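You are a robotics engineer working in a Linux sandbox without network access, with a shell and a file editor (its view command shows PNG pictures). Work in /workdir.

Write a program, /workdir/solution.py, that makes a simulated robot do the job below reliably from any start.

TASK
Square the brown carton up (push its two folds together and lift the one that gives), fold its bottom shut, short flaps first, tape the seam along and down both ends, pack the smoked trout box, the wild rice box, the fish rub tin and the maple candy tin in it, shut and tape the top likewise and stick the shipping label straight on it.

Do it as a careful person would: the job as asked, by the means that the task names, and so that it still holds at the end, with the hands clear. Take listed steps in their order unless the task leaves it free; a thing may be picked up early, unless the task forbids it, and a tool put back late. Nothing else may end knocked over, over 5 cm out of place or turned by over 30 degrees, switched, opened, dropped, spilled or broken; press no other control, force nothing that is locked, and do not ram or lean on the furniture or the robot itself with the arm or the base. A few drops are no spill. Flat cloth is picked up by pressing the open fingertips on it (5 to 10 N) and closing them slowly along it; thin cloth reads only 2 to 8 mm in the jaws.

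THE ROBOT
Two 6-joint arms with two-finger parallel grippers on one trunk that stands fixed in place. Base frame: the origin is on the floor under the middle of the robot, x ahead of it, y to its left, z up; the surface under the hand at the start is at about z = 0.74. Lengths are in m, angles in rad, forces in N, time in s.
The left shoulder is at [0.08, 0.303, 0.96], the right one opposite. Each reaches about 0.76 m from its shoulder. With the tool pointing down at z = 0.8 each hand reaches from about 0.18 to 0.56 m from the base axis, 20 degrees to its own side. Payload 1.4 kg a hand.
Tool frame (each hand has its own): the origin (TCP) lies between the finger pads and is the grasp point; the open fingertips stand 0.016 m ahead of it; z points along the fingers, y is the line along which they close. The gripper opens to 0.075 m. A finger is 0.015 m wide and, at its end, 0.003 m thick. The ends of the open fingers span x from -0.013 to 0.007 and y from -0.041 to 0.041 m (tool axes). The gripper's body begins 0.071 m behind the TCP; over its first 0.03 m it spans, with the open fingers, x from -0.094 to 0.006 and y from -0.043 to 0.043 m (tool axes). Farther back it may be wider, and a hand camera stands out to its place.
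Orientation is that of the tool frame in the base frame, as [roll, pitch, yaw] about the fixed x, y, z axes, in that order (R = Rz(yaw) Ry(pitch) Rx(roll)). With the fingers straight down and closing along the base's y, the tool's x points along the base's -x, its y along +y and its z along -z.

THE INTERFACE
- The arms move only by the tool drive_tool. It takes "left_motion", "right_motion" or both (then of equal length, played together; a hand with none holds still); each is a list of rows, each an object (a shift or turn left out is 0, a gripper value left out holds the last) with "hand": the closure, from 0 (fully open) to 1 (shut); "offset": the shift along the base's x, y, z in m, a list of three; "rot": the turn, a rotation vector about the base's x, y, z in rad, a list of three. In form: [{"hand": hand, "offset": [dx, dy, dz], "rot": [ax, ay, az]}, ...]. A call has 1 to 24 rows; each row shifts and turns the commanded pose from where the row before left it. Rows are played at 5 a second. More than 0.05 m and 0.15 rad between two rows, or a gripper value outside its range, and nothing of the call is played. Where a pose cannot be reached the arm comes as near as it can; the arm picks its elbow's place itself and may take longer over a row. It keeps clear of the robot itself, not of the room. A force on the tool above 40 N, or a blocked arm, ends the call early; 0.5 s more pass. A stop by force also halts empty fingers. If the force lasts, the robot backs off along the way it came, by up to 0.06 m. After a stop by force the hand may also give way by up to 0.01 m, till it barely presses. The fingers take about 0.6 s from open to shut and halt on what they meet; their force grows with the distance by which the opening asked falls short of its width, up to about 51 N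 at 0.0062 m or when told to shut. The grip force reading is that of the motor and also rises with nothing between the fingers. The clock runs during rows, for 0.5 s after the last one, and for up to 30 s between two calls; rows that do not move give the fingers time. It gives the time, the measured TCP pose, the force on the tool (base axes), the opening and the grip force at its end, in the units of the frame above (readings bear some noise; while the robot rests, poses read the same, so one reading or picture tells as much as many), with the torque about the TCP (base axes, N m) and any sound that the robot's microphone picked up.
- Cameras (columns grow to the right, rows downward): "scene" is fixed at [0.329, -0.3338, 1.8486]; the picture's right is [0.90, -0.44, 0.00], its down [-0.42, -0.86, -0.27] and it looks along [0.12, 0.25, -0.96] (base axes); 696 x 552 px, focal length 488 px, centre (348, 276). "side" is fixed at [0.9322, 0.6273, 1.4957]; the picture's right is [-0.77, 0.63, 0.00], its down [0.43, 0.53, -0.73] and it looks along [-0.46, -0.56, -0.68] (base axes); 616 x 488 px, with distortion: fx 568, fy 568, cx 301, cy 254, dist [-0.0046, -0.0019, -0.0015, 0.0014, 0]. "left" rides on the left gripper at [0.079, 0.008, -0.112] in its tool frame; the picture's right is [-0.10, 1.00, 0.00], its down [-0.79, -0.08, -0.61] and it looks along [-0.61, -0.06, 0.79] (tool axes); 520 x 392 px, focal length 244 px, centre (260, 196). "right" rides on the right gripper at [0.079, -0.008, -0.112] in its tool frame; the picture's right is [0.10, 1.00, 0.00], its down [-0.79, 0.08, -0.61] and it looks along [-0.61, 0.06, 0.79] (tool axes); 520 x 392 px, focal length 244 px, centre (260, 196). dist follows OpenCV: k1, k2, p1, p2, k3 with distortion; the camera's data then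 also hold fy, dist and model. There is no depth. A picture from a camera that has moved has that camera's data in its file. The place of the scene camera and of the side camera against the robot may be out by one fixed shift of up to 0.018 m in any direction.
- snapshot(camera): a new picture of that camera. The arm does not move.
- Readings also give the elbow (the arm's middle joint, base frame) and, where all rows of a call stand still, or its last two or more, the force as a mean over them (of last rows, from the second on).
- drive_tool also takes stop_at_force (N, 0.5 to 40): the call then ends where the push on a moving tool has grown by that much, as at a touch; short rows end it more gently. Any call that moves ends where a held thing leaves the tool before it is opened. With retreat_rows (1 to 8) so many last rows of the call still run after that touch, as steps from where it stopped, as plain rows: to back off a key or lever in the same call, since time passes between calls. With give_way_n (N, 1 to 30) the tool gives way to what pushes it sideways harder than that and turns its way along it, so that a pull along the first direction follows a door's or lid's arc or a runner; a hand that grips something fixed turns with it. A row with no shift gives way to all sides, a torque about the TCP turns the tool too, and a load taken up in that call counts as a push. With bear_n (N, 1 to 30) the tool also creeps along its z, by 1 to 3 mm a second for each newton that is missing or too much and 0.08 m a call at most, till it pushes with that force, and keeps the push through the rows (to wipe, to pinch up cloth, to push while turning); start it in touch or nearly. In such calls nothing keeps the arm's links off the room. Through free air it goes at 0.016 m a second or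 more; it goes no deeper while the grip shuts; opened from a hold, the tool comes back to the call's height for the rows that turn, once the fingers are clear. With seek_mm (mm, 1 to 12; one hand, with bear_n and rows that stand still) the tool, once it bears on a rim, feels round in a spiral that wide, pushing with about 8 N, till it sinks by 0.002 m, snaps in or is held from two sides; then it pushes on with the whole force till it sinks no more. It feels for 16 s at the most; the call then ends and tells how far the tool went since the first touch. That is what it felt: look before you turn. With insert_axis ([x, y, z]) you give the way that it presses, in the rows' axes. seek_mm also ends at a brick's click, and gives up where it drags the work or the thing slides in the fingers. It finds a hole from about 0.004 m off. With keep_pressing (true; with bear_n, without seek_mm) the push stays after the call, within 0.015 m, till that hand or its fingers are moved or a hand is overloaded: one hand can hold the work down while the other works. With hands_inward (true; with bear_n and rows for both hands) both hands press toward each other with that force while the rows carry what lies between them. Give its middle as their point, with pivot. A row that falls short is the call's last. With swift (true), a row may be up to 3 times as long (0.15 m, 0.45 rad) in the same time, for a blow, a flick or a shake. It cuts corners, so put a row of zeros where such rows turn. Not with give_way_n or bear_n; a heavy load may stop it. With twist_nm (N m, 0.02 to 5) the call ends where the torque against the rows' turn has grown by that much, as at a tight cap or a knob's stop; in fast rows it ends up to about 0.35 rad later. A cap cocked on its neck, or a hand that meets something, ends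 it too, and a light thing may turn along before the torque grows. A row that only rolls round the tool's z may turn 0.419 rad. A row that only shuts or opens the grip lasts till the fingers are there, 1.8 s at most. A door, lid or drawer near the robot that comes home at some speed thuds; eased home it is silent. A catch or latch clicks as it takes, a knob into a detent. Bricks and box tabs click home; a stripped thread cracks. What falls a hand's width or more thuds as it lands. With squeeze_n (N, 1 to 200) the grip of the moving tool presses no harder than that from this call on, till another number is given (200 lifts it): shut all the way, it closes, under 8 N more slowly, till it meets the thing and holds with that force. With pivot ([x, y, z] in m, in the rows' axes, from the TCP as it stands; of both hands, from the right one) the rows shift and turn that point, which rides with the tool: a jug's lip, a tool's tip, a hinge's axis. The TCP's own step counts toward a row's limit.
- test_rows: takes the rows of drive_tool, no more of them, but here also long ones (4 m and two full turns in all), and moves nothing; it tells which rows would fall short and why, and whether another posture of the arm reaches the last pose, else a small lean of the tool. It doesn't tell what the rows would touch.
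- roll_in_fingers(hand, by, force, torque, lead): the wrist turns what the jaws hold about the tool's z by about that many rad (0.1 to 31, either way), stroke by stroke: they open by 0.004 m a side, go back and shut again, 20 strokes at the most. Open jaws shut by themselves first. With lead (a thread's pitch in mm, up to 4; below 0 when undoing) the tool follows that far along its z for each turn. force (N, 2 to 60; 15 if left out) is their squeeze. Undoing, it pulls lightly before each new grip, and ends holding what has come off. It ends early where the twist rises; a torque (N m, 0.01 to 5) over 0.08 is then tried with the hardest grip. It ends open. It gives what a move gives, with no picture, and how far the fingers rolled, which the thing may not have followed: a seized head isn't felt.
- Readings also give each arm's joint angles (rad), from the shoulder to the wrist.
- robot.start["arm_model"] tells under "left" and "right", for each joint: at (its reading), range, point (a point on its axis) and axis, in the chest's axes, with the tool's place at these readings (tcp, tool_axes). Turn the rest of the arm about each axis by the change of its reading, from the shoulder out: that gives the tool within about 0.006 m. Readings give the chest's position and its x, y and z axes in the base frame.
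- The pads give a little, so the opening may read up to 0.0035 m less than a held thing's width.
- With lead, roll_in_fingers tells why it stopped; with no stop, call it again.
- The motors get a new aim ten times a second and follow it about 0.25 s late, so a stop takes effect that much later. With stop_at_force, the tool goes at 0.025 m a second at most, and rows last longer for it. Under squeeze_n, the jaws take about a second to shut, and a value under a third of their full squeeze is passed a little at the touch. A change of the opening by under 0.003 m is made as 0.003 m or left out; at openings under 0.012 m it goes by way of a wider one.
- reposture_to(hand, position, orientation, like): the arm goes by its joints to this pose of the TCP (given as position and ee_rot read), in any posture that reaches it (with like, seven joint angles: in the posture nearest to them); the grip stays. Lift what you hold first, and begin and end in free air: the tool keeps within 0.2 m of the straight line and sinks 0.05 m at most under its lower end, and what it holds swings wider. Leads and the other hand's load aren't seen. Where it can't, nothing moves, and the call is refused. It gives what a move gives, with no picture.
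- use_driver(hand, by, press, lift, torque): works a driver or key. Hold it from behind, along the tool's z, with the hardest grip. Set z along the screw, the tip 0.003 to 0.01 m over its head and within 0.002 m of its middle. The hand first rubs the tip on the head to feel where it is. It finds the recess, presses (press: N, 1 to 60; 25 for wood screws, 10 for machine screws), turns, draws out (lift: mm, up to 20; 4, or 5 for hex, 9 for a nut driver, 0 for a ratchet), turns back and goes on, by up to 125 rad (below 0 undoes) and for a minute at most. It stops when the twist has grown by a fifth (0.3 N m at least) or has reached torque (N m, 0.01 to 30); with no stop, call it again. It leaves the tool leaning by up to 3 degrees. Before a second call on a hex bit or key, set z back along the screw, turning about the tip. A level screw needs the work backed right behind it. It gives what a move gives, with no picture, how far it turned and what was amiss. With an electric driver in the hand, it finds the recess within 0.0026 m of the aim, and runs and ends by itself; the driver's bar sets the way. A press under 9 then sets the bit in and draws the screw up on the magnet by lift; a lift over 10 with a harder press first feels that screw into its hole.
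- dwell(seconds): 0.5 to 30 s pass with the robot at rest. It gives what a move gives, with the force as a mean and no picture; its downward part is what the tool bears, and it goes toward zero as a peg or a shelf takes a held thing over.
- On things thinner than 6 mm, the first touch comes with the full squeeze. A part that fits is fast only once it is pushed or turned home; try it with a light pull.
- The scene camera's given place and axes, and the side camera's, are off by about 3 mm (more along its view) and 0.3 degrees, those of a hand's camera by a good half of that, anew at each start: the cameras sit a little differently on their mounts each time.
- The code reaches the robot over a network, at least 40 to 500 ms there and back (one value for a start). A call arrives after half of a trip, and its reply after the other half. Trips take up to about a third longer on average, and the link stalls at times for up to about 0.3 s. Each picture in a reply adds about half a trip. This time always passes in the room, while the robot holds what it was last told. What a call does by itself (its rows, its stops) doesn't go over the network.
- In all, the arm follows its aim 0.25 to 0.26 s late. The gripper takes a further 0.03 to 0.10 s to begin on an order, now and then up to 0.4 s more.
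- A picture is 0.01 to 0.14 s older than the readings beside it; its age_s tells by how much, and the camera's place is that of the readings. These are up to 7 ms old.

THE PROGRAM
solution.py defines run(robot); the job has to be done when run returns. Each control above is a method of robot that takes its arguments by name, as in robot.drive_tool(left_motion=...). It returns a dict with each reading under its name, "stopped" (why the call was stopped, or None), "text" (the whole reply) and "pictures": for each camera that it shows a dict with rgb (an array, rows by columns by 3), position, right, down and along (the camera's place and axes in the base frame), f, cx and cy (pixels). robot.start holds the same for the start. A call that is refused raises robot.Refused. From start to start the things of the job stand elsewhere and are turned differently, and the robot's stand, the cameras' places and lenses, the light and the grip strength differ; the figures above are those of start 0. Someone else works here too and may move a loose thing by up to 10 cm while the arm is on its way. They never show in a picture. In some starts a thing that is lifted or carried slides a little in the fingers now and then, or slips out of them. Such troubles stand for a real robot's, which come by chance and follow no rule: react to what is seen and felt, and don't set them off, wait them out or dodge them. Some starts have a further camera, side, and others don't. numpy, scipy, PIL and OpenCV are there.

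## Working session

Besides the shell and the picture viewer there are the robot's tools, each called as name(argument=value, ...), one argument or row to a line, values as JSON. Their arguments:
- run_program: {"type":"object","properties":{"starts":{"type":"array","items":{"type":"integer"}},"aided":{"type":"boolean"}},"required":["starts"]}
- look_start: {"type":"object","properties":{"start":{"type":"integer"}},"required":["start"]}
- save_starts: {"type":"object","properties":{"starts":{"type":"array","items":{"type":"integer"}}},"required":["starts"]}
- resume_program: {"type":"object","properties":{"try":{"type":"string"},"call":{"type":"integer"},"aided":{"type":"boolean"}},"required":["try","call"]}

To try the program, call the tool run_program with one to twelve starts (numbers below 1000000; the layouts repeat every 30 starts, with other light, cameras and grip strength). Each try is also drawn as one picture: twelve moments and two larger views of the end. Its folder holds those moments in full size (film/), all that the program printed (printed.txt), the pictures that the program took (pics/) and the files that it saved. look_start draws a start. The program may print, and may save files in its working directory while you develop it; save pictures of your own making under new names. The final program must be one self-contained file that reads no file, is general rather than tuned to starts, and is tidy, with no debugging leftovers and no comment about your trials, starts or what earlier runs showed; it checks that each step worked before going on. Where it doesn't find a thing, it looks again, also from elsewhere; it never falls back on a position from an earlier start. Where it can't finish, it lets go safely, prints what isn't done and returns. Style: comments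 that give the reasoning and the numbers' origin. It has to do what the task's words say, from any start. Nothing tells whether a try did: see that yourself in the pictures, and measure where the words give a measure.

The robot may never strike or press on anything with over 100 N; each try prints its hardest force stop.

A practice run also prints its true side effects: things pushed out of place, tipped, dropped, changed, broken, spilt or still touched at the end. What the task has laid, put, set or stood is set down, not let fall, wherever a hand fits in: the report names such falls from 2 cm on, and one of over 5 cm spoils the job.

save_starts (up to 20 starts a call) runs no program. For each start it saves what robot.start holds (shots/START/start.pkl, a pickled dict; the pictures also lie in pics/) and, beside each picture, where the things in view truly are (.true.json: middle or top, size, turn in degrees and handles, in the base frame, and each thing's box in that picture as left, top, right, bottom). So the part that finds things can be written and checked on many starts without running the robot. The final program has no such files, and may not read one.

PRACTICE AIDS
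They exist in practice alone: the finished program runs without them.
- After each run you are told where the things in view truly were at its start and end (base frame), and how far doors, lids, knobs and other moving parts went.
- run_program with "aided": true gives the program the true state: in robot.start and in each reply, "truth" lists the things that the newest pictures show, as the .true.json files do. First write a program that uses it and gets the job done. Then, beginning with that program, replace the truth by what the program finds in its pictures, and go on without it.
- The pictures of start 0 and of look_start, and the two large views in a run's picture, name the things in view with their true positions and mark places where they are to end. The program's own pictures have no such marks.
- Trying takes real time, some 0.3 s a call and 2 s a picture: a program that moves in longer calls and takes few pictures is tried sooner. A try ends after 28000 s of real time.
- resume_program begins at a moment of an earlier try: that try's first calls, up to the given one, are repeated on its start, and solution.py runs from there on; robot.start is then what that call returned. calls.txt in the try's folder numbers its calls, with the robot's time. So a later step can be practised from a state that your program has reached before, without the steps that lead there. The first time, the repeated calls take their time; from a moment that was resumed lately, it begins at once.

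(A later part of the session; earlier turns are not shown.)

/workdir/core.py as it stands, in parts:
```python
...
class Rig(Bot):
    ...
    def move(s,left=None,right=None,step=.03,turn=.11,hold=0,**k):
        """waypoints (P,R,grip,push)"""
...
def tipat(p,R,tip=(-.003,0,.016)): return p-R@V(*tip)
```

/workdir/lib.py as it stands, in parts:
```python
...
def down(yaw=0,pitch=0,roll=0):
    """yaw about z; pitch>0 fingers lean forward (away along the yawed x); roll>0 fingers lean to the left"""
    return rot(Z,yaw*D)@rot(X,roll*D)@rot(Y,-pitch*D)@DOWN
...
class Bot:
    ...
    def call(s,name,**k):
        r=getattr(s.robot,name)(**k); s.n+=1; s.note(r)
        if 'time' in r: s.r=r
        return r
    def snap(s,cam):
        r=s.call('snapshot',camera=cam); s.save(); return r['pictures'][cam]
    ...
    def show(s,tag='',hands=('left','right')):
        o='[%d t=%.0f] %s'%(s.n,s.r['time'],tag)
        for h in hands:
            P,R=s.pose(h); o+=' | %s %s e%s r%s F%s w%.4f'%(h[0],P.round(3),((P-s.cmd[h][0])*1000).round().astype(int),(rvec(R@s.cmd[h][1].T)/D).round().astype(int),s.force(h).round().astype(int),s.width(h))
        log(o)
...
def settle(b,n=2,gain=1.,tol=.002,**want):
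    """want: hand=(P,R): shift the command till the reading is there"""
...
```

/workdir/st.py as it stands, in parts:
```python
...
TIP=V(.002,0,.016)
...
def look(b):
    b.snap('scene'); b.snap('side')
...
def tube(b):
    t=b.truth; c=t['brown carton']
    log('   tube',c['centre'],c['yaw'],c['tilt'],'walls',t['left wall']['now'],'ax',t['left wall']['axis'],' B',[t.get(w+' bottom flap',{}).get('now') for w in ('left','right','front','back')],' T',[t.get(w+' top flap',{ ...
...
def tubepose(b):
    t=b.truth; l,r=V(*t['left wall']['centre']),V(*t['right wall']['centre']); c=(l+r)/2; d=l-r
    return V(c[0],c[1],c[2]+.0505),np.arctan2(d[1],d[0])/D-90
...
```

View /workdir/start0/pics/000_scene.png

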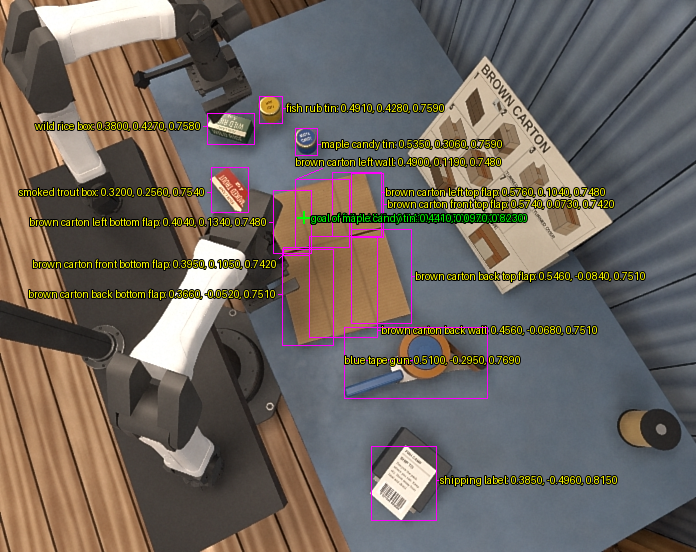

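```bash
cd /workdir; grep -v '^\[' runs/022_start0/log.txt | cut -c1-170 | tail -26; cat last; sed -n 1,5p runs/022_start0/calls.txt | cut -c1-200
```

```text
   carton [0.485, 0.09, 0.747] yaw -99.0 tilt 3 z[0.74, 0.754] walls l3.3 b176.7 rNone bottom l0.0 rNone f0.0 b0.0 top l0.0 rNone f0.0 b0.0
   carton [0.487, 0.09, 0.742] yaw -99.0 tilt 0 z[0.74, 0.744] walls l12.6 b167.4 rNone bottom l0.0 rNone f0.1 b0.0 top l0.0 rNone f0.0 b0.0
   carton [0.487, 0.09, 0.744] yaw -98.0 tilt 1 z[0.74, 0.747] walls l17.3 b162.7 rNone bottom l0.0 rNone f0.1 b0.0 top l0.0 rNone f0.0 b0.0
   carton [0.486, 0.089, 0.742] yaw -99.0 tilt 0 z[0.74, 0.745] walls l40.3 b139.7 rNone bottom l0.0 rNone f0.1 b0.0 top l0.0 rNone f0.0 b0.0
   carton [0.483, 0.089, 0.745] yaw -99.0 tilt 1 z[0.741, 0.749] walls l65.4 b114.6 rNone bottom l0.0 rNone f0.1 b0.0 top l0.0 rNone f0.0 b0.0
   carton [0.483, 0.088, 0.745] yaw -99.0 tilt 1 z[0.741, 0.748] walls l84.6 b95.4 rNone bottom l0.0 rNone f0.1 b0.0 top l0.0 rNone f0.0 b0.0
   carton [0.484, 0.077, 0.745] yaw -98.0 tilt 1 z[0.741, 0.749] walls l104.9 b75.1 rNone bottom l0.0 rNone f0.1 b0.0 top l0.0 rNone f0.1 b0.0
  !! ik left -0.31345859083532246
  !ik left (np.float64(-0.2436211800412315), 10) [ 0.2785  1.1939 -1.3242  1.5245 -0.583   0.2483]
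   carton [0.481, 0.065, 0.742] yaw -99.0 tilt 0 z[0.74, 0.743] walls l115.0 b65.0 rNone bottom l0.0 rNone f0.1 b0.0 top l0.0 rNone f0.1 b0.0
   carton [0.481, 0.067, 0.742] yaw -99.0 tilt 0 z[0.74, 0.743] walls l129.0 b51.0 rNone bottom l0.0 rNone f0.1 b0.0 top l0.0 rNone f0.1 b0.0
   carton [0.483, 0.084, 0.742] yaw -100.0 tilt 0 z[0.74, 0.743] walls l135.0 b45.0 rNone bottom l0.0 rNone f0.1 b0.0 top l0.0 rNone f0.1 b0.0
   carton [0.483, 0.084, 0.742] yaw -100.0 tilt 0 z[0.74, 0.743] walls l85.7 b94.3 rNone bottom l0.0 rNone f0.1 b0.0 top l0.0 rNone f0.1 b0.0
   tube [0.483, 0.084, 0.742] -100.0 0 walls 85.7 ax [-0.99, 0.17, 0.0]  B [0.0, -0.0, 0.1, 0.0]  T [0.0, -0.0, 0.1, 0.0]
   tube [0.481, 0.087, 0.748] -101.0 5 walls 85.5 ax [-0.98, 0.18, 0.09]  B [0.0, -0.0, -0.0, -16.8]  T [0.0, -0.0, 0.1, 0.1]
   tube [0.457, 0.093, 0.778] -100.0 19 walls 81.6 ax [-0.93, 0.17, 0.33]  B [0.0, -0.0, -0.0, -15.1]  T [0.0, 0.0, 0.1, 0.1]
   tube [0.428, 0.097, 0.807] -98.0 33 walls 77.6 ax [-0.83, 0.12, 0.54]  B [0.0, -0.0, -0.0, -13.2]  T [0.0, -0.0, 0.1, 0.1]
   tube [0.381, 0.093, 0.842] -95.0 52 walls 75.2 ax [-0.61, 0.06, 0.79]  B [0.0, -0.0, -0.0, -9.0]  T [0.0, -0.0, 0.1, 0.1]
   tube [0.338, 0.076, 0.862] -92.0 67 walls 75.1 ax [-0.39, 0.03, 0.92]  B [0.0, -0.0, -0.0, -6.9]  T [0.0, -0.0, 0.1, 0.1]
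   tube [0.294, 0.06, 0.87] -89.0 75 walls 75.1 ax [-0.26, 0.02, 0.96]  B [0.0, -0.0, -0.0, -6.9]  T [0.0, -0.0, 0.1, 0.1]
   tube [0.296, 0.058, 0.869] -89.0 76 walls 76.9 ax [-0.25, 0.01, 0.97]  B [0.0, -0.0, -0.0, -5.0]  T [0.0, -0.0, 0.1, 0.1]
   tube [0.311, 0.057, 0.871] -89.0 82 walls 77.9 ax [-0.13, 0.01, 0.99]  B [0.0, -0.0, -0.0, 0.2]  T [0.0, -0.0, 0.1, 0.1]
   tube [0.326, 0.057, 0.872] -88.0 89 walls 78.6 ax [-0.02, 0.0, 1.0]  B [0.0, -0.0, -0.0, 4.4]  T [0.0, -0.0, 0.1, 0.1]
   tube [0.34, 0.057, 0.873] -89.0 91 walls 78.7 ax [0.01, 0.0, 1.0]  B [0.0, -0.0, -0.0, 5.3]  T [0.0, -0.0, 0.1, 3.9]
   tube [0.338, 0.057, 0.871] -89.0 90 walls 78.7 ax [0.0, 0.0, 1.0]  B [0.0, -0.0, -0.0, -0.3]  T [0.0, -0.0, 0.1, 1.1]
   tube [0.376, 0.034, 0.871] -116.0 90 walls 78.3 ax [0.0, 0.0, 1.0]  B [-0.1, -1.1, -0.0, 0.0]  T [0.0, 0.0, 0.1, 1.1]
#!/bin/bash
n=$(ls /workdir/runs | tail -1 | cut -d_ -f1); for d in /workdir/runs/${n}_*; do echo $d; cat $d/log.txt | sed 's/ bottom l.*//' | cut -c1-${1:-220}; cat $d/printed.txt | tail -15; done
1 2.1 s drive_tool
2 2.5 s snapshot
3 3.0 s snapshot
4 6.4 s drive_tool
5 7.4 s drive_tool
```

```bash
cd /workdir; cat > solution.py <<'E'
import sys; sys.path.insert(0,'/workdir')
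from st import *
def run(robot):
  try:
    b=Rig(robot)
    R=down(0,10)
    for name,p in (('flap',V(.36,-.02,.753)),('wall',V(.45,-.04,.753))):
        def at(d,z,F): return (tipat(p+Y*d+Z*z,R,TIP),R,1,F)
        b.move(right=[at(0,.05,O),at(0,.01,O)]); b.settle('right')
        b.move(right=[at(0,0,-Z*8)],step=.01); b.show(name,['right'])
        for d in (-.01,-.02,-.04,-.06):
            b.move(right=[at(d,0,-Z*8)],step=.01); b.show(d,['right']); log(b.truth['brown carton']['centre'])
        b.move(right=[at(d,0,O),at(d,.05,O)])
  except Exception:
    import traceback; log(traceback.format_exc()[-400:])
E
```

```text
(no output)
```

run_program(
  starts=[0],
  aided=true,
)

```text
start 0: the program ran to its end; ended at 23 s after 16 calls; force stops 0; side effects: none; picture: runs/028_start0/film.png
truly, at the start (base frame, m): brown carton middle [0.484, 0.089, 0.742], turned -100.0 degrees; smoked trout box middle [0.32, 0.256, 0.754], turned 103.0 degrees; brown carton inside top [0.441, 0.097, 0.823], turned -100.0 degrees; wild rice box middle [0.38, 0.427, 0.758], turned 137.0 degrees; fish rub tin middle [0.491, 0.428, 0.759], turned 173.0 degrees; maple candy tin middle [0.535, 0.306, 0.759], turned -6.0 degrees; shipping label middle [0.385, -0.496, 0.815], turned -65.0 degrees; brown carton back bottom flap middle [0.366, -0.052, 0.751], turned to 0.0 degrees (shut 90.0, open 0.0); brown carton back wall middle [0.456, -0.068, 0.751], turned to 178.0 degrees (shut 90.0, open 0.0); brown carton front bottom flap middle [0.395, 0.105, 0.742], turned to 0.0 degrees (shut 90.0, open 0.0); brown carton left bottom flap middle [0.404, 0.134, 0.748], turned to 0.0 degrees (shut 90.0, open 0.0); brown carton left wall middle [0.49, 0.119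, 0.748], turned to 2.0 degrees (shut 90.0, open 0.0); brown carton back top flap middle [0.546, -0.084, 0.751], turned to 0.0 degrees (shut 90.0, open 0.0); brown carton front top flap middle [0.574, 0.073, 0.742], turned to 0.0 degrees (shut 90.0, open 0.0); brown carton left top flap middle [0.576, 0.104, 0.748], turned to 0.0 degrees (shut 90.0, open 0.0); blue tape gun middle [0.51, -0.295, 0.769], turned -8.0 degrees
truly, at the end (base frame, m): brown carton middle [0.453, 0.051, 0.742], turned -82.0 degrees; smoked trout box middle [0.319, 0.256, 0.754], turned 103.0 degrees; brown carton inside top [0.408, 0.044, 0.823], turned -82.0 degrees; wild rice box middle [0.38, 0.427, 0.758], turned 137.0 degrees; fish rub tin middle [0.491, 0.428, 0.759], turned 173.0 degrees; maple candy tin middle [0.535, 0.306, 0.759], turned -6.0 degrees; shipping label middle [0.385, -0.496, 0.815], turned -65.0 degrees; brown carton back wall middle [0.475, -0.108, 0.751], turned to 178.0 degrees (shut 90.0, open 0.0); brown carton back bottom flap middle [0.384, -0.12, 0.751], turned to 0.3 degrees (shut 90.0, open 0.0); brown carton back top flap middle [0.565, -0.095, 0.751], turned to 0.0 degrees (shut 90.0, open 0.0); brown carton front bottom flap middle [0.362, 0.038, 0.742], turned to 0.0 degrees (shut 90.0, open 0.0); brown carton left wall middle [0.448, 0.08, 0.748], turned to 2.0 degrees (shut 90.0, open 0.0); brown carton left bottom flap middle [0.362, 0.068, 0.748], turned to 0.0 degrees (shut 90.0, open 0.0); brown carton front top flap middle [0.543, 0.063, 0.742], turned to -0.0 degrees (shut 90.0, open 0.0); brown carton left top flap middle [0.535, 0.092, 0.748], turned to 0.0 degrees (shut 90.0, open 0.0); blue tape gun middle [0.51, -0.295, 0.769], turned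 -8.0 degrees
truly, parts that move: brown carton back bottom flap turns from 90 (shut) to 0 (open) degrees: 0 at the start, 0 to 0.5 on the way, 0.3 at the end; brown carton back wall turns from 90 (shut) to 0 (open) degrees: 178 at the start, 178 to 178 on the way, 178 at the end; brown carton front bottom flap turns from 90 (shut) to 0 (open) degrees: 0 at the start, 0 to 0 on the way, 0 at the end; brown carton left bottom flap turns from 90 (shut) to 0 (open) degrees: 0 at the start, 0 to 0 on the way, 0 at the end; brown carton left wall turns from 90 (shut) to 0 (open) degrees: 2 at the start, 2 to 2 on the way, 2 at the end; brown carton back top flap turns from 90 (shut) to 0 (open) degrees: 0 at the start, 0 to 0 on the way, 0 at the end; brown carton front top flap turns from 90 (shut) to 0 (open) degrees: 0 at the start, 0 to 0 on the way, -0 at the end; brown carton left top flap turns from 90 (shut) to 0 (open) degrees: 0 at the start, 0 to 0 on the way, 0 at the end
```

```bash
cd /workdir; ./last 150
```

```text
/workdir/runs/028_start0
[2 t=4] flap | r [ 0.356 -0.025  0.768] e[-3 -5 -1] r[-1  0  0] F[-1  0 10] w0.0000
[3 t=5] -0.01 | r [ 0.356 -0.026  0.768] e[-3  4 -1] r[1 1 0] F[2 5 7] w0.0000
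[0.484, 0.089, 0.746]
[4 t=6] -0.02 | r [ 0.357 -0.027  0.768] e[-3 13 -1] r[3 0 0] F[2 5 7] w0.0000
[0.484, 0.089, 0.746]
[5 t=7] -0.04 | r [ 0.36  -0.044  0.768] e[ 1 16 -1] r[4 0 0] F[1 4 5] w0.0000
[0.477, 0.084, 0.746]
[6 t=9] -0.06 | r [ 0.361 -0.064  0.767] e[ 2 16 -2] r[4 0 0] F[2 4 5] w0.0000
[0.46, 0.081, 0.746]
[11 t=16] wall | r [ 0.447 -0.04   0.768] e[-2 -1 -1] r[-1  0  1] F[ 0  0 11] w0.0000
[12 t=17] -0.01 | r [ 0.448 -0.043  0.769] e[-1  7 -1] r[0 0 1] F[3 3 8] w0.0000
[0.456, 0.079, 0.746]
[13 t=18] -0.02 | r [ 0.449 -0.045  0.768] e[ 0 15 -1] r[3 0 1] F[2 4 8] w0.0000
[0.456, 0.079, 0.746]
[14 t=20] -0.04 | r [ 0.45  -0.054  0.768] e[ 1 26 -1] r[ 5 -1  1] F[2 6 6] w0.0000
[0.455, 0.073, 0.746]
[15 t=21] -0.06 | r [ 0.452 -0.074  0.768] e[ 3 26 -1] r[ 5 -1  1] F[3 5 5] w0.0000
[0.454, 0.056, 0.746]
```

```bash
cd /workdir; cat >> st.py <<'E'
def shape(b):
    """centre of the upper rim, heading of the long axis - 90, heading of the short walls"""
    c,h=tubepose(b); t=b.truth
    d=V(*t['back wall']['centre'])-V(*t['front wall']['centre'])
    return c,h,np.arctan2(d[1],d[0])/D
E
cat > solution.py <<'E'
import sys; sys.path.insert(0,'/workdir')
from st import *
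def run(robot):
  try:
    b=Rig(robot,'/workdir/runs/022_start0/state_041.pkl')
    P=b.h['right'].P
    b.move(right=[(P+V(0,-.04,.045),None),(P+V(-.05,-.12,.08),down(0,20))]); look(b); tube(b)
    c,h,hs=shape(b); log(c,h,hs)
    def at(hand,hs,th,lean,r,w,g,up=0,F=0):
        s=SIDE[hand]; u=-s*hv(hs+90); m=c+s*hv(h+90)*.11
        R=down(hs,20,s*lean); d=u*np.sin(th*D)+Z*np.cos(th*D); n=u*np.cos(th*D)-Z*np.sin(th*D)
        tip=V(0,s*w/2,.016 if w else 0)
        return (tipat(m+d*r+Z*up-(n*.002 if w else 0),R,tip),R,g,n*F)
    def two(*ks,**k): b.move(**{hd:[at(hd,*a) for a in ks] for hd in SIDE},**k)
    two((hs,0,0,.065,0,.4,.045),step=.04); b.settle('left','right')
    two((hs,0,0,.065,0,.4)); two((hs,0,0,.065,0,1)); b.show('pinch'); tube(b)
    two((h-3,0,0,.065,0,1)); b.show('shear'); tube(b); log(shape(b))
    two((h-3,10,10,.065,0,1,0,1)); b.show('10'); tube(b); b.snap('side')
    w=.025;g=1-w/.075
    two((h,14,0,.055,w,g,0,1.5)); b.show('open'); tube(b)
    for th,lean in ((22,-5),(32,-10),(45,-15),(60,-15),(75,-15),(90,-15),(110,-12),(125,-8),(135,-5)):
        two((h,th,lean,.055,w,g,0,min(th,50)*D*.35/.055),step=.012); b.show(th); tube(b)
        if th in(45,135): b.snap('side')
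        if abs(b.truth['left wall']['now']-90)>22: return
    b.call('dwell',seconds=3); tube(b)
    two((h,110,-12,.055,w,g,0,2),(h,90,-15,.055,w,g),(h,60,-15,.06,w,g),(h,60,-15,.06,w,g,.06),step=.015); tube(b)
    b.call('dwell',seconds=5); tube(b); b.snap('side')
  except Exception:
    import traceback; log(traceback.format_exc()[-400:])
E
```

```text
(no output)
```

resume_program(
  try="022_start0",
  call=41,
  aided=true,
)

```text
start 0: the program ran to its end; ended at 74 s after 3 calls; force stops 0; side effects: none; picture: runs/029_start0/film.png
truly, at the start (base frame, m): brown carton middle [0.484, 0.089, 0.742], turned -100.0 degrees; smoked trout box middle [0.32, 0.256, 0.754], turned 103.0 degrees; brown carton inside top [0.441, 0.097, 0.823], turned -100.0 degrees; wild rice box middle [0.38, 0.427, 0.758], turned 137.0 degrees; fish rub tin middle [0.491, 0.428, 0.759], turned 173.0 degrees; maple candy tin middle [0.535, 0.306, 0.759], turned -6.0 degrees; shipping label middle [0.385, -0.496, 0.815], turned -65.0 degrees; brown carton back bottom flap middle [0.366, -0.052, 0.751], turned to 0.0 degrees (shut 90.0, open 0.0); brown carton back wall middle [0.456, -0.068, 0.751], turned to 178.0 degrees (shut 90.0, open 0.0); brown carton front bottom flap middle [0.395, 0.105, 0.742], turned to 0.0 degrees (shut 90.0, open 0.0); brown carton left bottom flap middle [0.404, 0.134, 0.748], turned to 0.0 degrees (shut 90.0, open 0.0); brown carton left wall middle [0.49, 0.119, 0.748], turned to 2.0 degrees (shut 90.0, open 0.0); brown carton back top flap middle [0.546, -0.084, 0.751], turned to 0.0 degrees (shut 90.0, open 0.0); brown carton front top flap middle [0.574, 0.073, 0.742], turned to 0.0 degrees (shut 90.0, open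 0.0); brown carton left top flap middle [0.576, 0.104, 0.748], turned to 0.0 degrees (shut 90.0, open 0.0); blue tape gun middle [0.51, -0.295, 0.769], turned -8.0 degrees
truly, at the end (base frame, m): brown carton middle [0.338, 0.057, 0.871], turned -89.0 degrees; smoked trout box middle [0.32, 0.256, 0.754], turned 103.0 degrees; brown carton inside top [0.419, 0.059, 0.916], turned -89.0 degrees; wild rice box middle [0.38, 0.427, 0.758], turned 137.0 degrees; fish rub tin middle [0.491, 0.428, 0.759], turned 173.0 degrees; maple candy tin middle [0.535, 0.306, 0.759], turned -6.0 degrees; shipping label middle [0.385, -0.496, 0.815], turned -65.0 degrees; brown carton right bottom flap middle [0.42, -0.068, 0.959], turned to -0.0 degrees (shut 90.0, open 0.0); brown carton back bottom flap middle [0.499, 0.03, 0.963], turned to -0.3 degrees (shut 90.0, open 0.0); brown carton right wall middle [0.421, -0.068, 0.871], turned to 78.7 degrees (shut 90.0, open 0.0); brown carton front bottom flap middle [0.338, 0.057, 0.963], turned to -0.0 degrees (shut 90.0, open 0.0); brown carton back wall middle [0.499, 0.03, 0.871], turned to 101.3 degrees (shut 90.0, open 0.0); brown carton left bottom flap middle [0.416, 0.155, 0.959], turned to 0.0 degrees (shut 90.0, open 0.0); brown carton left wall middle [0.416, 0.155, 0.871], turned to 78.7 degrees (shut 90.0, open 0.0); brown carton right top flap middle [0.42, -0.068, 0.784], turned to -0.0 degrees (shut 90.0, open 0.0); brown carton left top flap middle [0.416, 0.155, 0.784], turned to 0.0 degrees (shut 90.0, open 0.0)
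truly, parts that move: brown carton back bottom flap turns from 90 (shut) to 0 (open) degrees: 0 at the start, -0.3 to 0 on the way, -0.3 at the end; brown carton back wall turns from 90 (shut) to 0 (open) degrees: 178 at the start, 101.3 to 178 on the way, 101.3 at the end; brown carton front bottom flap turns from 90 (shut) to 0 (open) degrees: 0 at the start, 0 to 0 on the way, -0 at the end; brown carton left bottom flap turns from 90 (shut) to 0 (open) degrees: 0 at the start, 0 to 0 on the way, 0 at the end; brown carton left wall turns from 90 (shut) to 0 (open) degrees: 2 at the start, 2 to 78.7 on the way, 78.7 at the end; brown carton back top flap turns from 90 (shut) to 0 (open) degrees: 0 at the start, 0 to 1.1 on the way, 1.1 at the end; brown carton front top flap turns from 90 (shut) to 0 (open) degrees: 0 at the start, 0 to 0 on the way, 0 at the end; brown carton left top flap turns from 90 (shut) to 0 (open) degrees: 0 at the start, 0 to 0 on the way, 0 at the end
```

```bash
cd /workdir; ./last 170 | sed 's/ax \[[^]]*\]//; s/  T \[.*//'
```

```text
/workdir/runs/029_start0
  !! ik right -0.03633910248307215
   tube [0.338, 0.057, 0.871] -89.0 90 walls 78.7   B [0.0, -0.0, -0.0, -0.3]
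Traceback (most recent call last):
  File "solution.py", line 8, in run
    c,h,hs=shape(b); log(c,h,hs)
           ~~~~~^^^
  File "/workdir/st.py", line 80, in shape
    d=V(*t['back wall']['centre'])-V(*t['front wall']['centre'])
                                      ~^^^^^^^^^^^^^^
KeyError: 'front wall'
```

```bash
cd /workdir; sed -i "s/t\['front wall'\]/t['brown carton']/" st.py; sed -i 's/(P+V(-.05,-.12,.08),down(0,20))/(P+V(-.07,-.12,.06),down(0,25))/' solution.py
```

```text
(no output)
```

resume_program(
  try="022_start0",
  call=41,
  aided=true,
)

```text
start 0: the program ran to its end; ended at 82 s after 9 calls; force stops 0; side effects: post carton left bottom is still touched; post carton right bottom is still touched; picture: runs/030_start0/film.png
truly, at the start (base frame, m): brown carton middle [0.484, 0.089, 0.742], turned -100.0 degrees; smoked trout box middle [0.32, 0.256, 0.754], turned 103.0 degrees; brown carton inside top [0.441, 0.097, 0.823], turned -100.0 degrees; wild rice box middle [0.38, 0.427, 0.758], turned 137.0 degrees; fish rub tin middle [0.491, 0.428, 0.759], turned 173.0 degrees; maple candy tin middle [0.535, 0.306, 0.759], turned -6.0 degrees; shipping label middle [0.385, -0.496, 0.815], turned -65.0 degrees; brown carton back bottom flap middle [0.366, -0.052, 0.751], turned to 0.0 degrees (shut 90.0, open 0.0); brown carton back wall middle [0.456, -0.068, 0.751], turned to 178.0 degrees (shut 90.0, open 0.0); brown carton front bottom flap middle [0.395, 0.105, 0.742], turned to 0.0 degrees (shut 90.0, open 0.0); brown carton left bottom flap middle [0.404, 0.134, 0.748], turned to 0.0 degrees (shut 90.0, open 0.0); brown carton left wall middle [0.49, 0.119, 0.748], turned to 2.0 degrees (shut 90.0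, open 0.0); brown carton back top flap middle [0.546, -0.084, 0.751], turned to 0.0 degrees (shut 90.0, open 0.0); brown carton front top flap middle [0.574, 0.073, 0.742], turned to 0.0 degrees (shut 90.0, open 0.0); brown carton left top flap middle [0.576, 0.104, 0.748], turned to 0.0 degrees (shut 90.0, open 0.0); blue tape gun middle [0.51, -0.295, 0.769], turned -8.0 degrees
truly, at the end (base frame, m): brown carton middle [0.336, 0.042, 0.872], turned -89.0 degrees; smoked trout box middle [0.32, 0.256, 0.754], turned 103.0 degrees; brown carton inside top [0.418, 0.044, 0.916], turned -89.0 degrees; wild rice box middle [0.38, 0.427, 0.758], turned 137.0 degrees; fish rub tin middle [0.491, 0.428, 0.759], turned 173.0 degrees; maple candy tin middle [0.535, 0.306, 0.759], turned -6.0 degrees; shipping label middle [0.385, -0.496, 0.815], turned -65.0 degrees; brown carton right bottom flap middle [0.421, -0.068, 0.959], turned to 4.0 degrees (shut 90.0, open 0.0); brown carton left bottom flap middle [0.416, 0.15, 0.959], turned to 2.9 degrees (shut 90.0, open 0.0); brown carton right wall middle [0.421, -0.071, 0.872], turned to 87.3 degrees (shut 90.0, open 0.0); brown carton left wall middle [0.416, 0.152, 0.871], turned to 87.3 degrees (shut 90.0, open 0.0); brown carton front bottom flap middle [0.336, 0.042, 0.963], turned to -0.0 degrees (shut 90.0, open 0.0); brown carton back bottom flap middle [0.5, 0.039, 0.963], turned to -0.3 degrees (shut 90.0, open 0.0); brown carton back wall middle [0.5, 0.039, 0.872], turned to 92.7 degrees (shut 90.0, open 0.0); brown carton right top flap middle [0.421, -0.071, 0.784], turned to -0.0 degrees (shut 90.0, open 0.0); brown carton left top flap middle [0.416, 0.152, 0.784], turned to 0.0 degrees (shut 90.0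, open 0.0)
truly, parts that move: brown carton back bottom flap turns from 90 (shut) to 0 (open) degrees: 0 at the start, -0.3 to 0 on the way, -0.3 at the end; brown carton back wall turns from 90 (shut) to 0 (open) degrees: 178 at the start, 92.5 to 178 on the way, 92.7 at the end; brown carton front bottom flap turns from 90 (shut) to 0 (open) degrees: 0 at the start, 0 to 0 on the way, -0 at the end; brown carton left bottom flap turns from 90 (shut) to 0 (open) degrees: 0 at the start, 0 to 2.9 on the way, 2.9 at the end; brown carton left wall turns from 90 (shut) to 0 (open) degrees: 2 at the start, 2 to 87.5 on the way, 87.3 at the end; brown carton back top flap turns from 90 (shut) to 0 (open) degrees: 0 at the start, 0 to 1.2 on the way, 1.2 at the end; brown carton front top flap turns from 90 (shut) to 0 (open) degrees: 0 at the start, 0 to 0 on the way, 0 at the end; brown carton left top flap turns from 90 (shut) to 0 (open) degrees: 0 at the start, 0 to 0 on the way, 0 at the end
```

```bash
cd /workdir; ./last 170 | sed 's/ax \[[^]]*\]//; s/  T \[.*//'
```

```text
/workdir/runs/030_start0
   tube [0.338, 0.057, 0.871] -89.0 90 walls 78.7   B [0.0, -0.0, -0.0, -0.3]
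[0.4185 0.0435 0.9215] 1.2844435218007817 -9.520021865774146
[48 t=80] pinch | l [0.414 0.156 0.985] e[-2  3 -1] r[1 0 0] F[0 1 1] w0.0026 | r [ 0.422 -0.069  0.983] e[ 1 -3 -3] r[-1  0  0] F[2 2 1] w0.0026
   tube [0.337, 0.055, 0.871] -88.0 90 walls 79.6   B [1.1, 1.5, -0.0, -0.3]
[49 t=81] shear | l [0.415 0.158 0.985] e[-1  5 -1] r[1 0 0] F[-4  2  0] w0.0026 | r [ 0.421 -0.07   0.983] e[ 0 -4 -3] r[-1  0 -1] F[3 4 4] w0.0026
   tube [0.335, 0.045, 0.872] -89.0 90 walls 87.5   B [0.4, 1.2, -0.0, -0.3]
(array([0.4175, 0.044 , 0.9225]), np.float64(1.2787113070498037), np.float64(-1.0479766460064814))
  >> ['stopped in row 2 (left hand): the arm was blocked (arm near the other arm); the commanded pose is now the measured one']
  STOP stopped in row 2 (left hand): the arm was blocked (arm near the other arm); the commanded pose is now the measured one
^^^^^^^^^^^^^^
  File "solution.py", line 14, in two
    def two(*ks,**k): b.move(**{hd:[at(hd,*a) for a in ks] for hd in SIDE},**k)
                      ~~~~~~^^^^^^^^^^^^^^^^^^^^^^^^^^^^^^^^^^^^^^^^^^^^^^^^^^^
  File "/workdir/core.py", line 52, in move
    if not k.get('stop_at_force'): raise Exception('stopped')
                                   ^^^^^^^^^^^^^^^^^^^^^^^^^^
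Exception: stopped
```

```bash
cd /workdir; cat > solution.py <<'E'
import sys; sys.path.insert(0,'/workdir')
from st import *
def run(robot):
  try:
    b=Rig(robot,'/workdir/runs/030_start0/state_049.pkl')
    c,h,hs=shape(b); h=hs=-1; c=V(.4175,.044,.9215)
    def at(hand,hs,th,lean,r,w,g,up=0,F=0):
        s=SIDE[hand]; u=-s*hv(hs+90); m=c+s*hv(h+90)*.11
        R=down(hs,20,s*lean); d=u*np.sin(th*D)+Z*np.cos(th*D); n=u*np.cos(th*D)-Z*np.sin(th*D)
        tip=V(0,s*w/2,.016 if w else 0)
        return (tipat(m+d*r+Z*up-(n*.002 if w else 0),R,tip),R,g,n*F)
    w=.025;g=1-w/.075
    def fold(th,F=None): return at('right',h,th,np.interp(th,(0,20,50,100,135),(0,-10,-20,-20,-8)),.055,w,g,0,min(th,50)*D*.35/.055 if F is None else F)
    b.move(left=[at('left',hs,-10,-10,.062,0,1)],right=[fold(0)]); b.show('open'); tube(b)
    for th in (10,20,32,45,60,75,90):
        b.move(right=[fold(th)],step=.012); b.show(th); tube(b)
        if th in(45,90): b.snap('side')
        if abs(b.truth['left wall']['now']-90)>22: return
    back=[fold(t,0) for t in (70,50,30,15)]
    b.move(right=back,step=.015); tube(b)
    b.move(right=[fold(t) for t in (30,50,70,90)],step=.015); tube(b); b.call('dwell',seconds=20); tube(b)
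    b.move(right=back,step=.015); tube(b); b.call('dwell',seconds=10); tube(b)
    b.move(right=[fold(t) for t in (30,50,70,90,110,125,135)],step=.015); b.show(135); tube(b); b.snap('side')
    b.move(right=[fold(t,0) for t in (125,110,90,70,50)],step=.015); tube(b)
    b.call('dwell',seconds=10); tube(b); b.snap('side')
  except Exception:
    import traceback; log(traceback.format_exc()[-400:])
E
```

```text
(no output)
```

resume_program(
  try="030_start0",
  call=49,
  aided=true,
)

```text
start 0: the program ran to its end; ended at 94 s after 11 calls; force stops 0; side effects: post carton left bottom is still touched; post carton right bottom is still touched; picture: runs/031_start0/film.png
truly, at the start (base frame, m): brown carton middle [0.484, 0.089, 0.742], turned -100.0 degrees; smoked trout box middle [0.32, 0.256, 0.754], turned 103.0 degrees; brown carton inside top [0.441, 0.097, 0.823], turned -100.0 degrees; wild rice box middle [0.38, 0.427, 0.758], turned 137.0 degrees; fish rub tin middle [0.491, 0.428, 0.759], turned 173.0 degrees; maple candy tin middle [0.535, 0.306, 0.759], turned -6.0 degrees; shipping label middle [0.385, -0.496, 0.815], turned -65.0 degrees; brown carton back bottom flap middle [0.366, -0.052, 0.751], turned to 0.0 degrees (shut 90.0, open 0.0); brown carton back wall middle [0.456, -0.068, 0.751], turned to 178.0 degrees (shut 90.0, open 0.0); brown carton front bottom flap middle [0.395, 0.105, 0.742], turned to 0.0 degrees (shut 90.0, open 0.0); brown carton left bottom flap middle [0.404, 0.134, 0.748], turned to 0.0 degrees (shut 90.0, open 0.0); brown carton left wall middle [0.49, 0.119, 0.748], turned to 2.0 degrees (shut 90.0, open 0.0); brown carton back top flap middle [0.546, -0.084, 0.751], turned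 to 0.0 degrees (shut 90.0, open 0.0); brown carton front top flap middle [0.574, 0.073, 0.742], turned to 0.0 degrees (shut 90.0, open 0.0); brown carton left top flap middle [0.576, 0.104, 0.748], turned to 0.0 degrees (shut 90.0, open 0.0); blue tape gun middle [0.51, -0.295, 0.769], turned -8.0 degrees
truly, at the end (base frame, m): brown carton middle [0.338, 0.052, 0.871], turned -89.0 degrees; smoked trout box middle [0.32, 0.256, 0.754], turned 103.0 degrees; brown carton inside top [0.42, 0.053, 0.916], turned -89.0 degrees; wild rice box middle [0.38, 0.427, 0.758], turned 137.0 degrees; fish rub tin middle [0.491, 0.428, 0.759], turned 173.0 degrees; maple candy tin middle [0.535, 0.306, 0.759], turned -6.0 degrees; shipping label middle [0.385, -0.496, 0.815], turned -65.0 degrees; brown carton left bottom flap middle [0.419, 0.167, 0.958], turned to -8.2 degrees (shut 90.0, open 0.0); brown carton right bottom flap middle [0.423, -0.039, 0.951], turned to 35.4 degrees (shut 90.0, open 0.0); brown carton front bottom flap middle [0.339, 0.052, 0.963], turned to -0.0 degrees (shut 90.0, open 0.0); brown carton left wall middle [0.418, 0.161, 0.871], turned to 87.0 degrees (shut 90.0, open 0.0); brown carton right wall middle [0.422, -0.063, 0.871], turned to 86.9 degrees (shut 90.0, open 0.0); brown carton back bottom flap middle [0.503, 0.046, 0.963], turned to -1.6 degrees (shut 90.0, open 0.0); brown carton back wall middle [0.502, 0.046, 0.871], turned to 93.1 degrees (shut 90.0, open 0.0); brown carton right top flap middle [0.422, -0.063, 0.784], turned to -0.0 degrees (shut 90.0, open 0.0); brown carton left top flap middle [0.418, 0.161, 0.784], turned to 0.0 degrees (shut 90.0, open 0.0)
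truly, parts that move: brown carton back bottom flap turns from 90 (shut) to 0 (open) degrees: 0 at the start, -1.6 to 0 on the way, -1.6 at the end; brown carton back wall turns from 90 (shut) to 0 (open) degrees: 178 at the start, 92.5 to 178 on the way, 93.1 at the end; brown carton front bottom flap turns from 90 (shut) to 0 (open) degrees: 0 at the start, 0 to 0 on the way, -0 at the end; brown carton left bottom flap turns from 90 (shut) to 0 (open) degrees: 0 at the start, -8.2 to 1.1 on the way, -8.2 at the end; brown carton left wall turns from 90 (shut) to 0 (open) degrees: 2 at the start, 2 to 87.5 on the way, 87 at the end; brown carton back top flap turns from 90 (shut) to 0 (open) degrees: 0 at the start, 0 to 1.1 on the way, 1.1 at the end; brown carton front top flap turns from 90 (shut) to 0 (open) degrees: 0 at the start, 0 to 0 on the way, 0 at the end; brown carton left top flap turns from 90 (shut) to 0 (open) degrees: 0 at the start, 0 to 0 on the way, 0 at the end
```

```bash
cd /workdir; ./last 170 | sed 's/ax \[[^]]*\]//; s/  T \[.*//'
```

```text
/workdir/runs/031_start0
[50 t=82] open | l [0.419 0.169 0.984] e[-1  4  1] r[1 0 0] F[ 0 -1  0] w0.0026 | r [ 0.411 -0.058  0.989] e[ 1 -3 -2] r[-1  0  0] F[-3 -2 -3] w0.0246
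   tube [0.337, 0.044, 0.874] -90.0 90 walls 87.5   B [-7.5, 1.5, -0.0, -0.3]
[51 t=83] 10 | l [0.419 0.171 0.984] e[-1  6  1] r[ 2  0 -1] F[1 1 2] w0.0026 | r [ 0.411 -0.05   0.993] e[ 0 -3  1] r[-1  0  0] F[3 1 3] w0.0249
   tube [0.337, 0.047, 0.876] -90.0 90 walls 87.5   B [-6.1, 5.9, -0.0, -0.3]
[52 t=84] 20 | l [0.419 0.171 0.984] e[-1  6  1] r[ 2  0 -1] F[1 0 4] w0.0026 | r [ 0.412 -0.046  0.993] e[ 2 -7  2] r[-2  0  0] F[ 1 -2  3] w0.0249
   tube [0.338, 0.048, 0.876] -89.0 90 walls 87.0   B [-6.0, 10.0, -0.0, -0.3]
[53 t=85] 32 | l [0.419 0.172 0.983] e[-1  7  1] r[ 2  0 -1] F[3 0 2] w0.0026 | r [ 0.414 -0.039  0.991] e[ 3 -9  4] r[-2 -1 -1] F[ 3 -2  6] w0.0249
   tube [0.339, 0.048, 0.876] -89.0 90 walls 86.7   B [-6.0, 19.4, -0.0, -0.3]
[54 t=86] 45 | l [0.419 0.172 0.984] e[-1  7  1] r[ 2  0 -1] F[2 0 3] w0.0026 | r [ 0.414 -0.031  0.98 ] e[  3 -10   0] r[-3 -1 -1] F[ 3 -2  5] w0.0252
   tube [0.339, 0.05, 0.872] -89.0 90 walls 86.9   B [-7.8, 32.1, -0.0, -0.3]
[56 t=88] 60 | l [0.419 0.172 0.984] e[-1  7  1] r[ 2  0 -1] F[1 0 1] w0.0026 | r [ 0.414 -0.027  0.976] e[  3 -14   7] r[-3 -1 -1] F[ 2 -5 12] w0.0267
   tube [0.339, 0.05, 0.871] -89.0 90 walls 86.9   B [-8.2, 37.0, -0.0, -0.3]
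[57 t=89] 75 | l [0.419 0.172 0.984] e[-1  7  1] r[ 2  0 -1] F[3 1 1] w0.0026 | r [ 0.414 -0.024  0.974] e[  3 -17  18] r[-3 -2 -1] F[ 1 -5 18] w0.0275
   tube [0.34, 0.051, 0.871] -89.0 90 walls 86.8   B [-8.2, 40.0, -0.0, -0.3]
[58 t=91] 90 | l [0.419 0.172 0.983] e[-1  7  1] r[ 2  0 -1] F[2 1 1] w0.0026 | r [ 0.421 -0.021  0.97 ] e[ 10 -17  28] r[-2 -4 -2] F[-1 -4 19] w0.0287
   tube [0.343, 0.051, 0.871] -87.0 90 walls 85.0   B [-8.2, 44.1, -0.0, -1.6]
  >> ['stopped in row 5 (right hand): the held thing left the tool; the commanded pose is now the measured one']
  STOP stopped in row 5 (right hand): the held thing left the tool; the commanded pose is now the measured one
Traceback (most recent call last):
  File "solution.py", line 20, in run
    b.move(right=back,step=.015); tube(b)
    ~~~~~~^^^^^^^^^^^^^^^^^^^^^^
  File "/workdir/core.py", line 52, in move
    if not k.get('stop_at_force'): raise Exception('stopped')
                                   ^^^^^^^^^^^^^^^^^^^^^^^^^^
Exception: stopped
```

```bash
cd /workdir; cat crop.py | head -30; python3 crop.py last 2 2 150 60 460 380 side
```

```text
import sys,cv2,numpy as np,glob,os
# usage: crop.py run cols scale x0 y0 x1 y1 [pattern ...]
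run=sys.argv[1]
run=sorted(glob.glob('/workdir/runs/*'))[-1] if run=='last' else glob.glob('/workdir/runs/%s*'%run)[0]
cols=int(sys.argv[2]); sc=float(sys.argv[3]); x0,y0,x1,y1=map(int,sys.argv[4:8]); pats=sys.argv[8:] or ['*']
fs=[]
for p in pats: fs+=[f for f in sorted(glob.glob(run+'/'+(p if '/' in p else 'pics/'+p)+'.png')) if not os.path.basename(f).startswith('000')]
ims=[]
for f in fs:
    im=cv2.resize(cv2.imread(f)[y0:y1,x0:x1],None,fx=sc,fy=sc,interpolation=cv2.INTER_CUBIC if sc>1 else cv2.INTER_AREA); cv2.putText(im,os.path.basename(f)[:-4],(3,14),0,.5,(0,255,255),1); ims.append(im)
H=max(i.shape[0] for i in ims);W=max(i.shape[1] for i in ims)
o=np.zeros((H*((len(ims)+cols-1)//cols),W*cols,3),np.uint8)
for k,i in enumerate(ims): o[k//cols*H:k//cols*H+i.shape[0],k%cols*W:k%cols*W+i.shape[1]]=i
cv2.imwrite('/workdir/v/m.png',o); print(run,len(ims),o.shape)Traceback (most recent call last):
  File "/workdir/crop.py", line 11, in <module>
    H=max(i.shape[0] for i in ims);W=max(i.shape[1] for i in ims)
ValueError: max() iterable argument is empty
```

View /workdir/v/m.png

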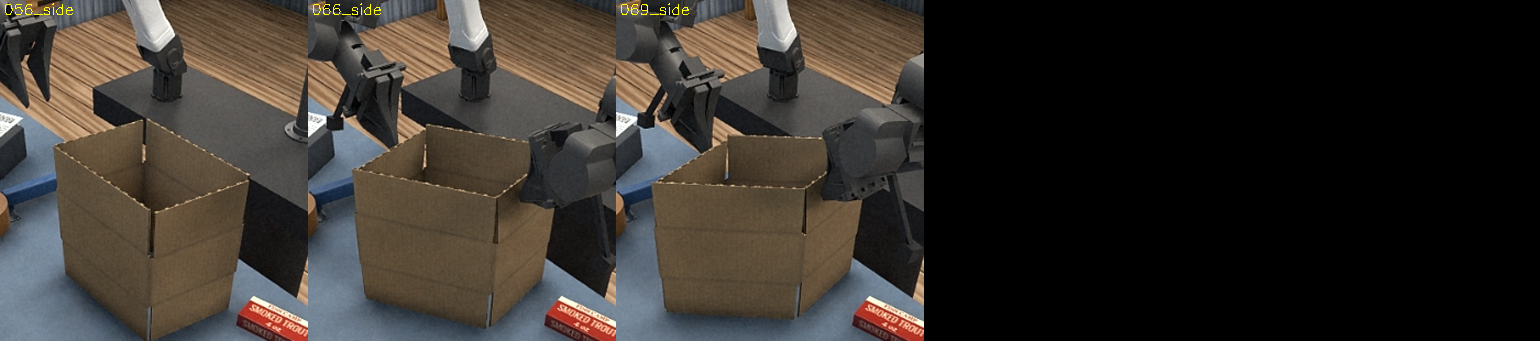

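```bash
cd /workdir; python3 crop.py last 2 2 150 60 460 380 '*side'
```

```text
/workdir/runs/031_start0 2 (640, 1240, 3)
```

View /workdir/v/m.png

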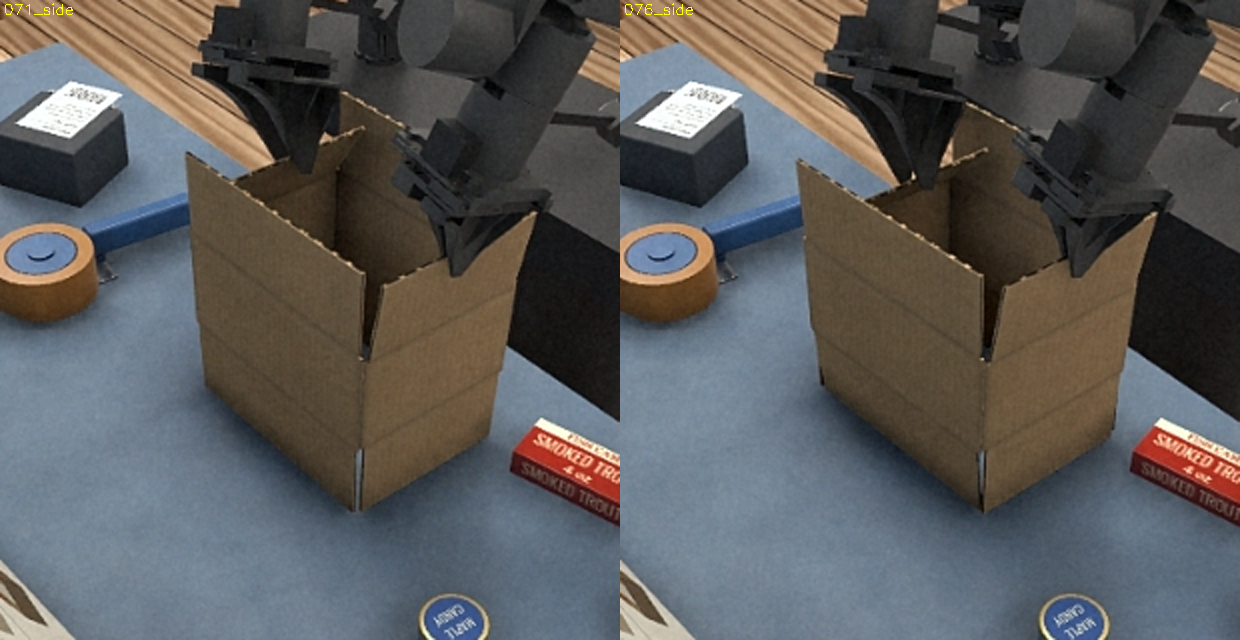

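```bash
cd /workdir; sed -i "s/w=.025;g/w=.055;g/; s/at('left',hs,-10,-10,.062,0,1)/at('left',hs,-15,-15,.062,0,1)/; s/(0,-10,-20,-20,-8)),.055/(-5,-10,-20,-20,-8)),.058/; s/for th in (10,20,32,45,60,75,90)/for th in (15,30,45,60,75,90)/" solution.py
```

```text
(no output)
```

resume_program(
  try="030_start0",
  call=49,
  aided=true,
)

```text
start 0: the program ran to its end; ended at 148 s after 19 calls; force stops 0; side effects: post carton left bottom is still touched; picture: runs/032_start0/film.png
truly, at the start (base frame, m): brown carton middle [0.484, 0.089, 0.742], turned -100.0 degrees; smoked trout box middle [0.32, 0.256, 0.754], turned 103.0 degrees; brown carton inside top [0.441, 0.097, 0.823], turned -100.0 degrees; wild rice box middle [0.38, 0.427, 0.758], turned 137.0 degrees; fish rub tin middle [0.491, 0.428, 0.759], turned 173.0 degrees; maple candy tin middle [0.535, 0.306, 0.759], turned -6.0 degrees; shipping label middle [0.385, -0.496, 0.815], turned -65.0 degrees; brown carton back bottom flap middle [0.366, -0.052, 0.751], turned to 0.0 degrees (shut 90.0, open 0.0); brown carton back wall middle [0.456, -0.068, 0.751], turned to 178.0 degrees (shut 90.0, open 0.0); brown carton front bottom flap middle [0.395, 0.105, 0.742], turned to 0.0 degrees (shut 90.0, open 0.0); brown carton left bottom flap middle [0.404, 0.134, 0.748], turned to 0.0 degrees (shut 90.0, open 0.0); brown carton left wall middle [0.49, 0.119, 0.748], turned to 2.0 degrees (shut 90.0, open 0.0); brown carton back top flap middle [0.546, -0.084, 0.751], turned to 0.0 degrees (shut 90.0, open 0.0); brown carton front top flap middle [0.574, 0.073, 0.742], turned to 0.0 degrees (shut 90.0, open 0.0); brown carton left top flap middle [0.576, 0.104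, 0.748], turned to 0.0 degrees (shut 90.0, open 0.0); blue tape gun middle [0.51, -0.295, 0.769], turned -8.0 degrees
truly, at the end (base frame, m): brown carton middle [0.336, 0.042, 0.883], turned -90.0 degrees; smoked trout box middle [0.32, 0.256, 0.754], turned 103.0 degrees; brown carton inside top [0.418, 0.047, 0.927], turned -90.0 degrees; wild rice box middle [0.38, 0.427, 0.758], turned 137.0 degrees; fish rub tin middle [0.491, 0.428, 0.759], turned 173.0 degrees; maple candy tin middle [0.535, 0.306, 0.759], turned -6.0 degrees; shipping label middle [0.385, -0.496, 0.815], turned -65.0 degrees; brown carton left bottom flap middle [0.418, 0.165, 0.957], turned to -8.3 degrees (shut 90.0, open 0.0); brown carton right bottom flap middle [0.419, -0.027, 0.949], turned to 74.1 degrees (shut 90.0, open 0.0); brown carton front bottom flap middle [0.336, 0.052, 0.974], turned to 0.1 degrees (shut 90.0, open 0.0); brown carton back bottom flap middle [0.501, 0.046, 0.974], turned to -2.3 degrees (shut 90.0, open 0.0); brown carton right wall middle [0.418, -0.072, 0.895], turned to 87.6 degrees (shut 90.0, open 0.0); brown carton left wall middle [0.417, 0.15, 0.871], turned to 87.6 degrees (shut 90.0, open 0.0); brown carton back wall middle [0.499, 0.036, 0.883], turned to 92.4 degrees (shut 90.0, open 0.0); brown carton right top flap middle [0.417, -0.081, 0.808], turned to -0.0 degrees (shut 90.0, open 0.0); brown carton left top flap middle [0.417, 0.141, 0.785], turned to 0.0 degrees (shut 90.0, open 0.0)
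truly, parts that move: brown carton back bottom flap turns from 90 (shut) to 0 (open) degrees: 0 at the start, -3.7 to 0 on the way, -2.3 at the end; brown carton back wall turns from 90 (shut) to 0 (open) degrees: 178 at the start, 92 to 178 on the way, 92.4 at the end; brown carton front bottom flap turns from 90 (shut) to 0 (open) degrees: 0 at the start, 0 to 0.1 on the way, 0.1 at the end; brown carton left bottom flap turns from 90 (shut) to 0 (open) degrees: 0 at the start, -14.7 to 0.4 on the way, -8.3 at the end; brown carton left wall turns from 90 (shut) to 0 (open) degrees: 2 at the start, 2 to 88 on the way, 87.6 at the end; brown carton back top flap turns from 90 (shut) to 0 (open) degrees: 0 at the start, 0 to 0 on the way, 0 at the end; brown carton front top flap turns from 90 (shut) to 0 (open) degrees: 0 at the start, -0.3 to 0.6 on the way, -0.3 at the end; brown carton left top flap turns from 90 (shut) to 0 (open) degrees: 0 at the start, 0 to 0 on the way, 0 at the end
```

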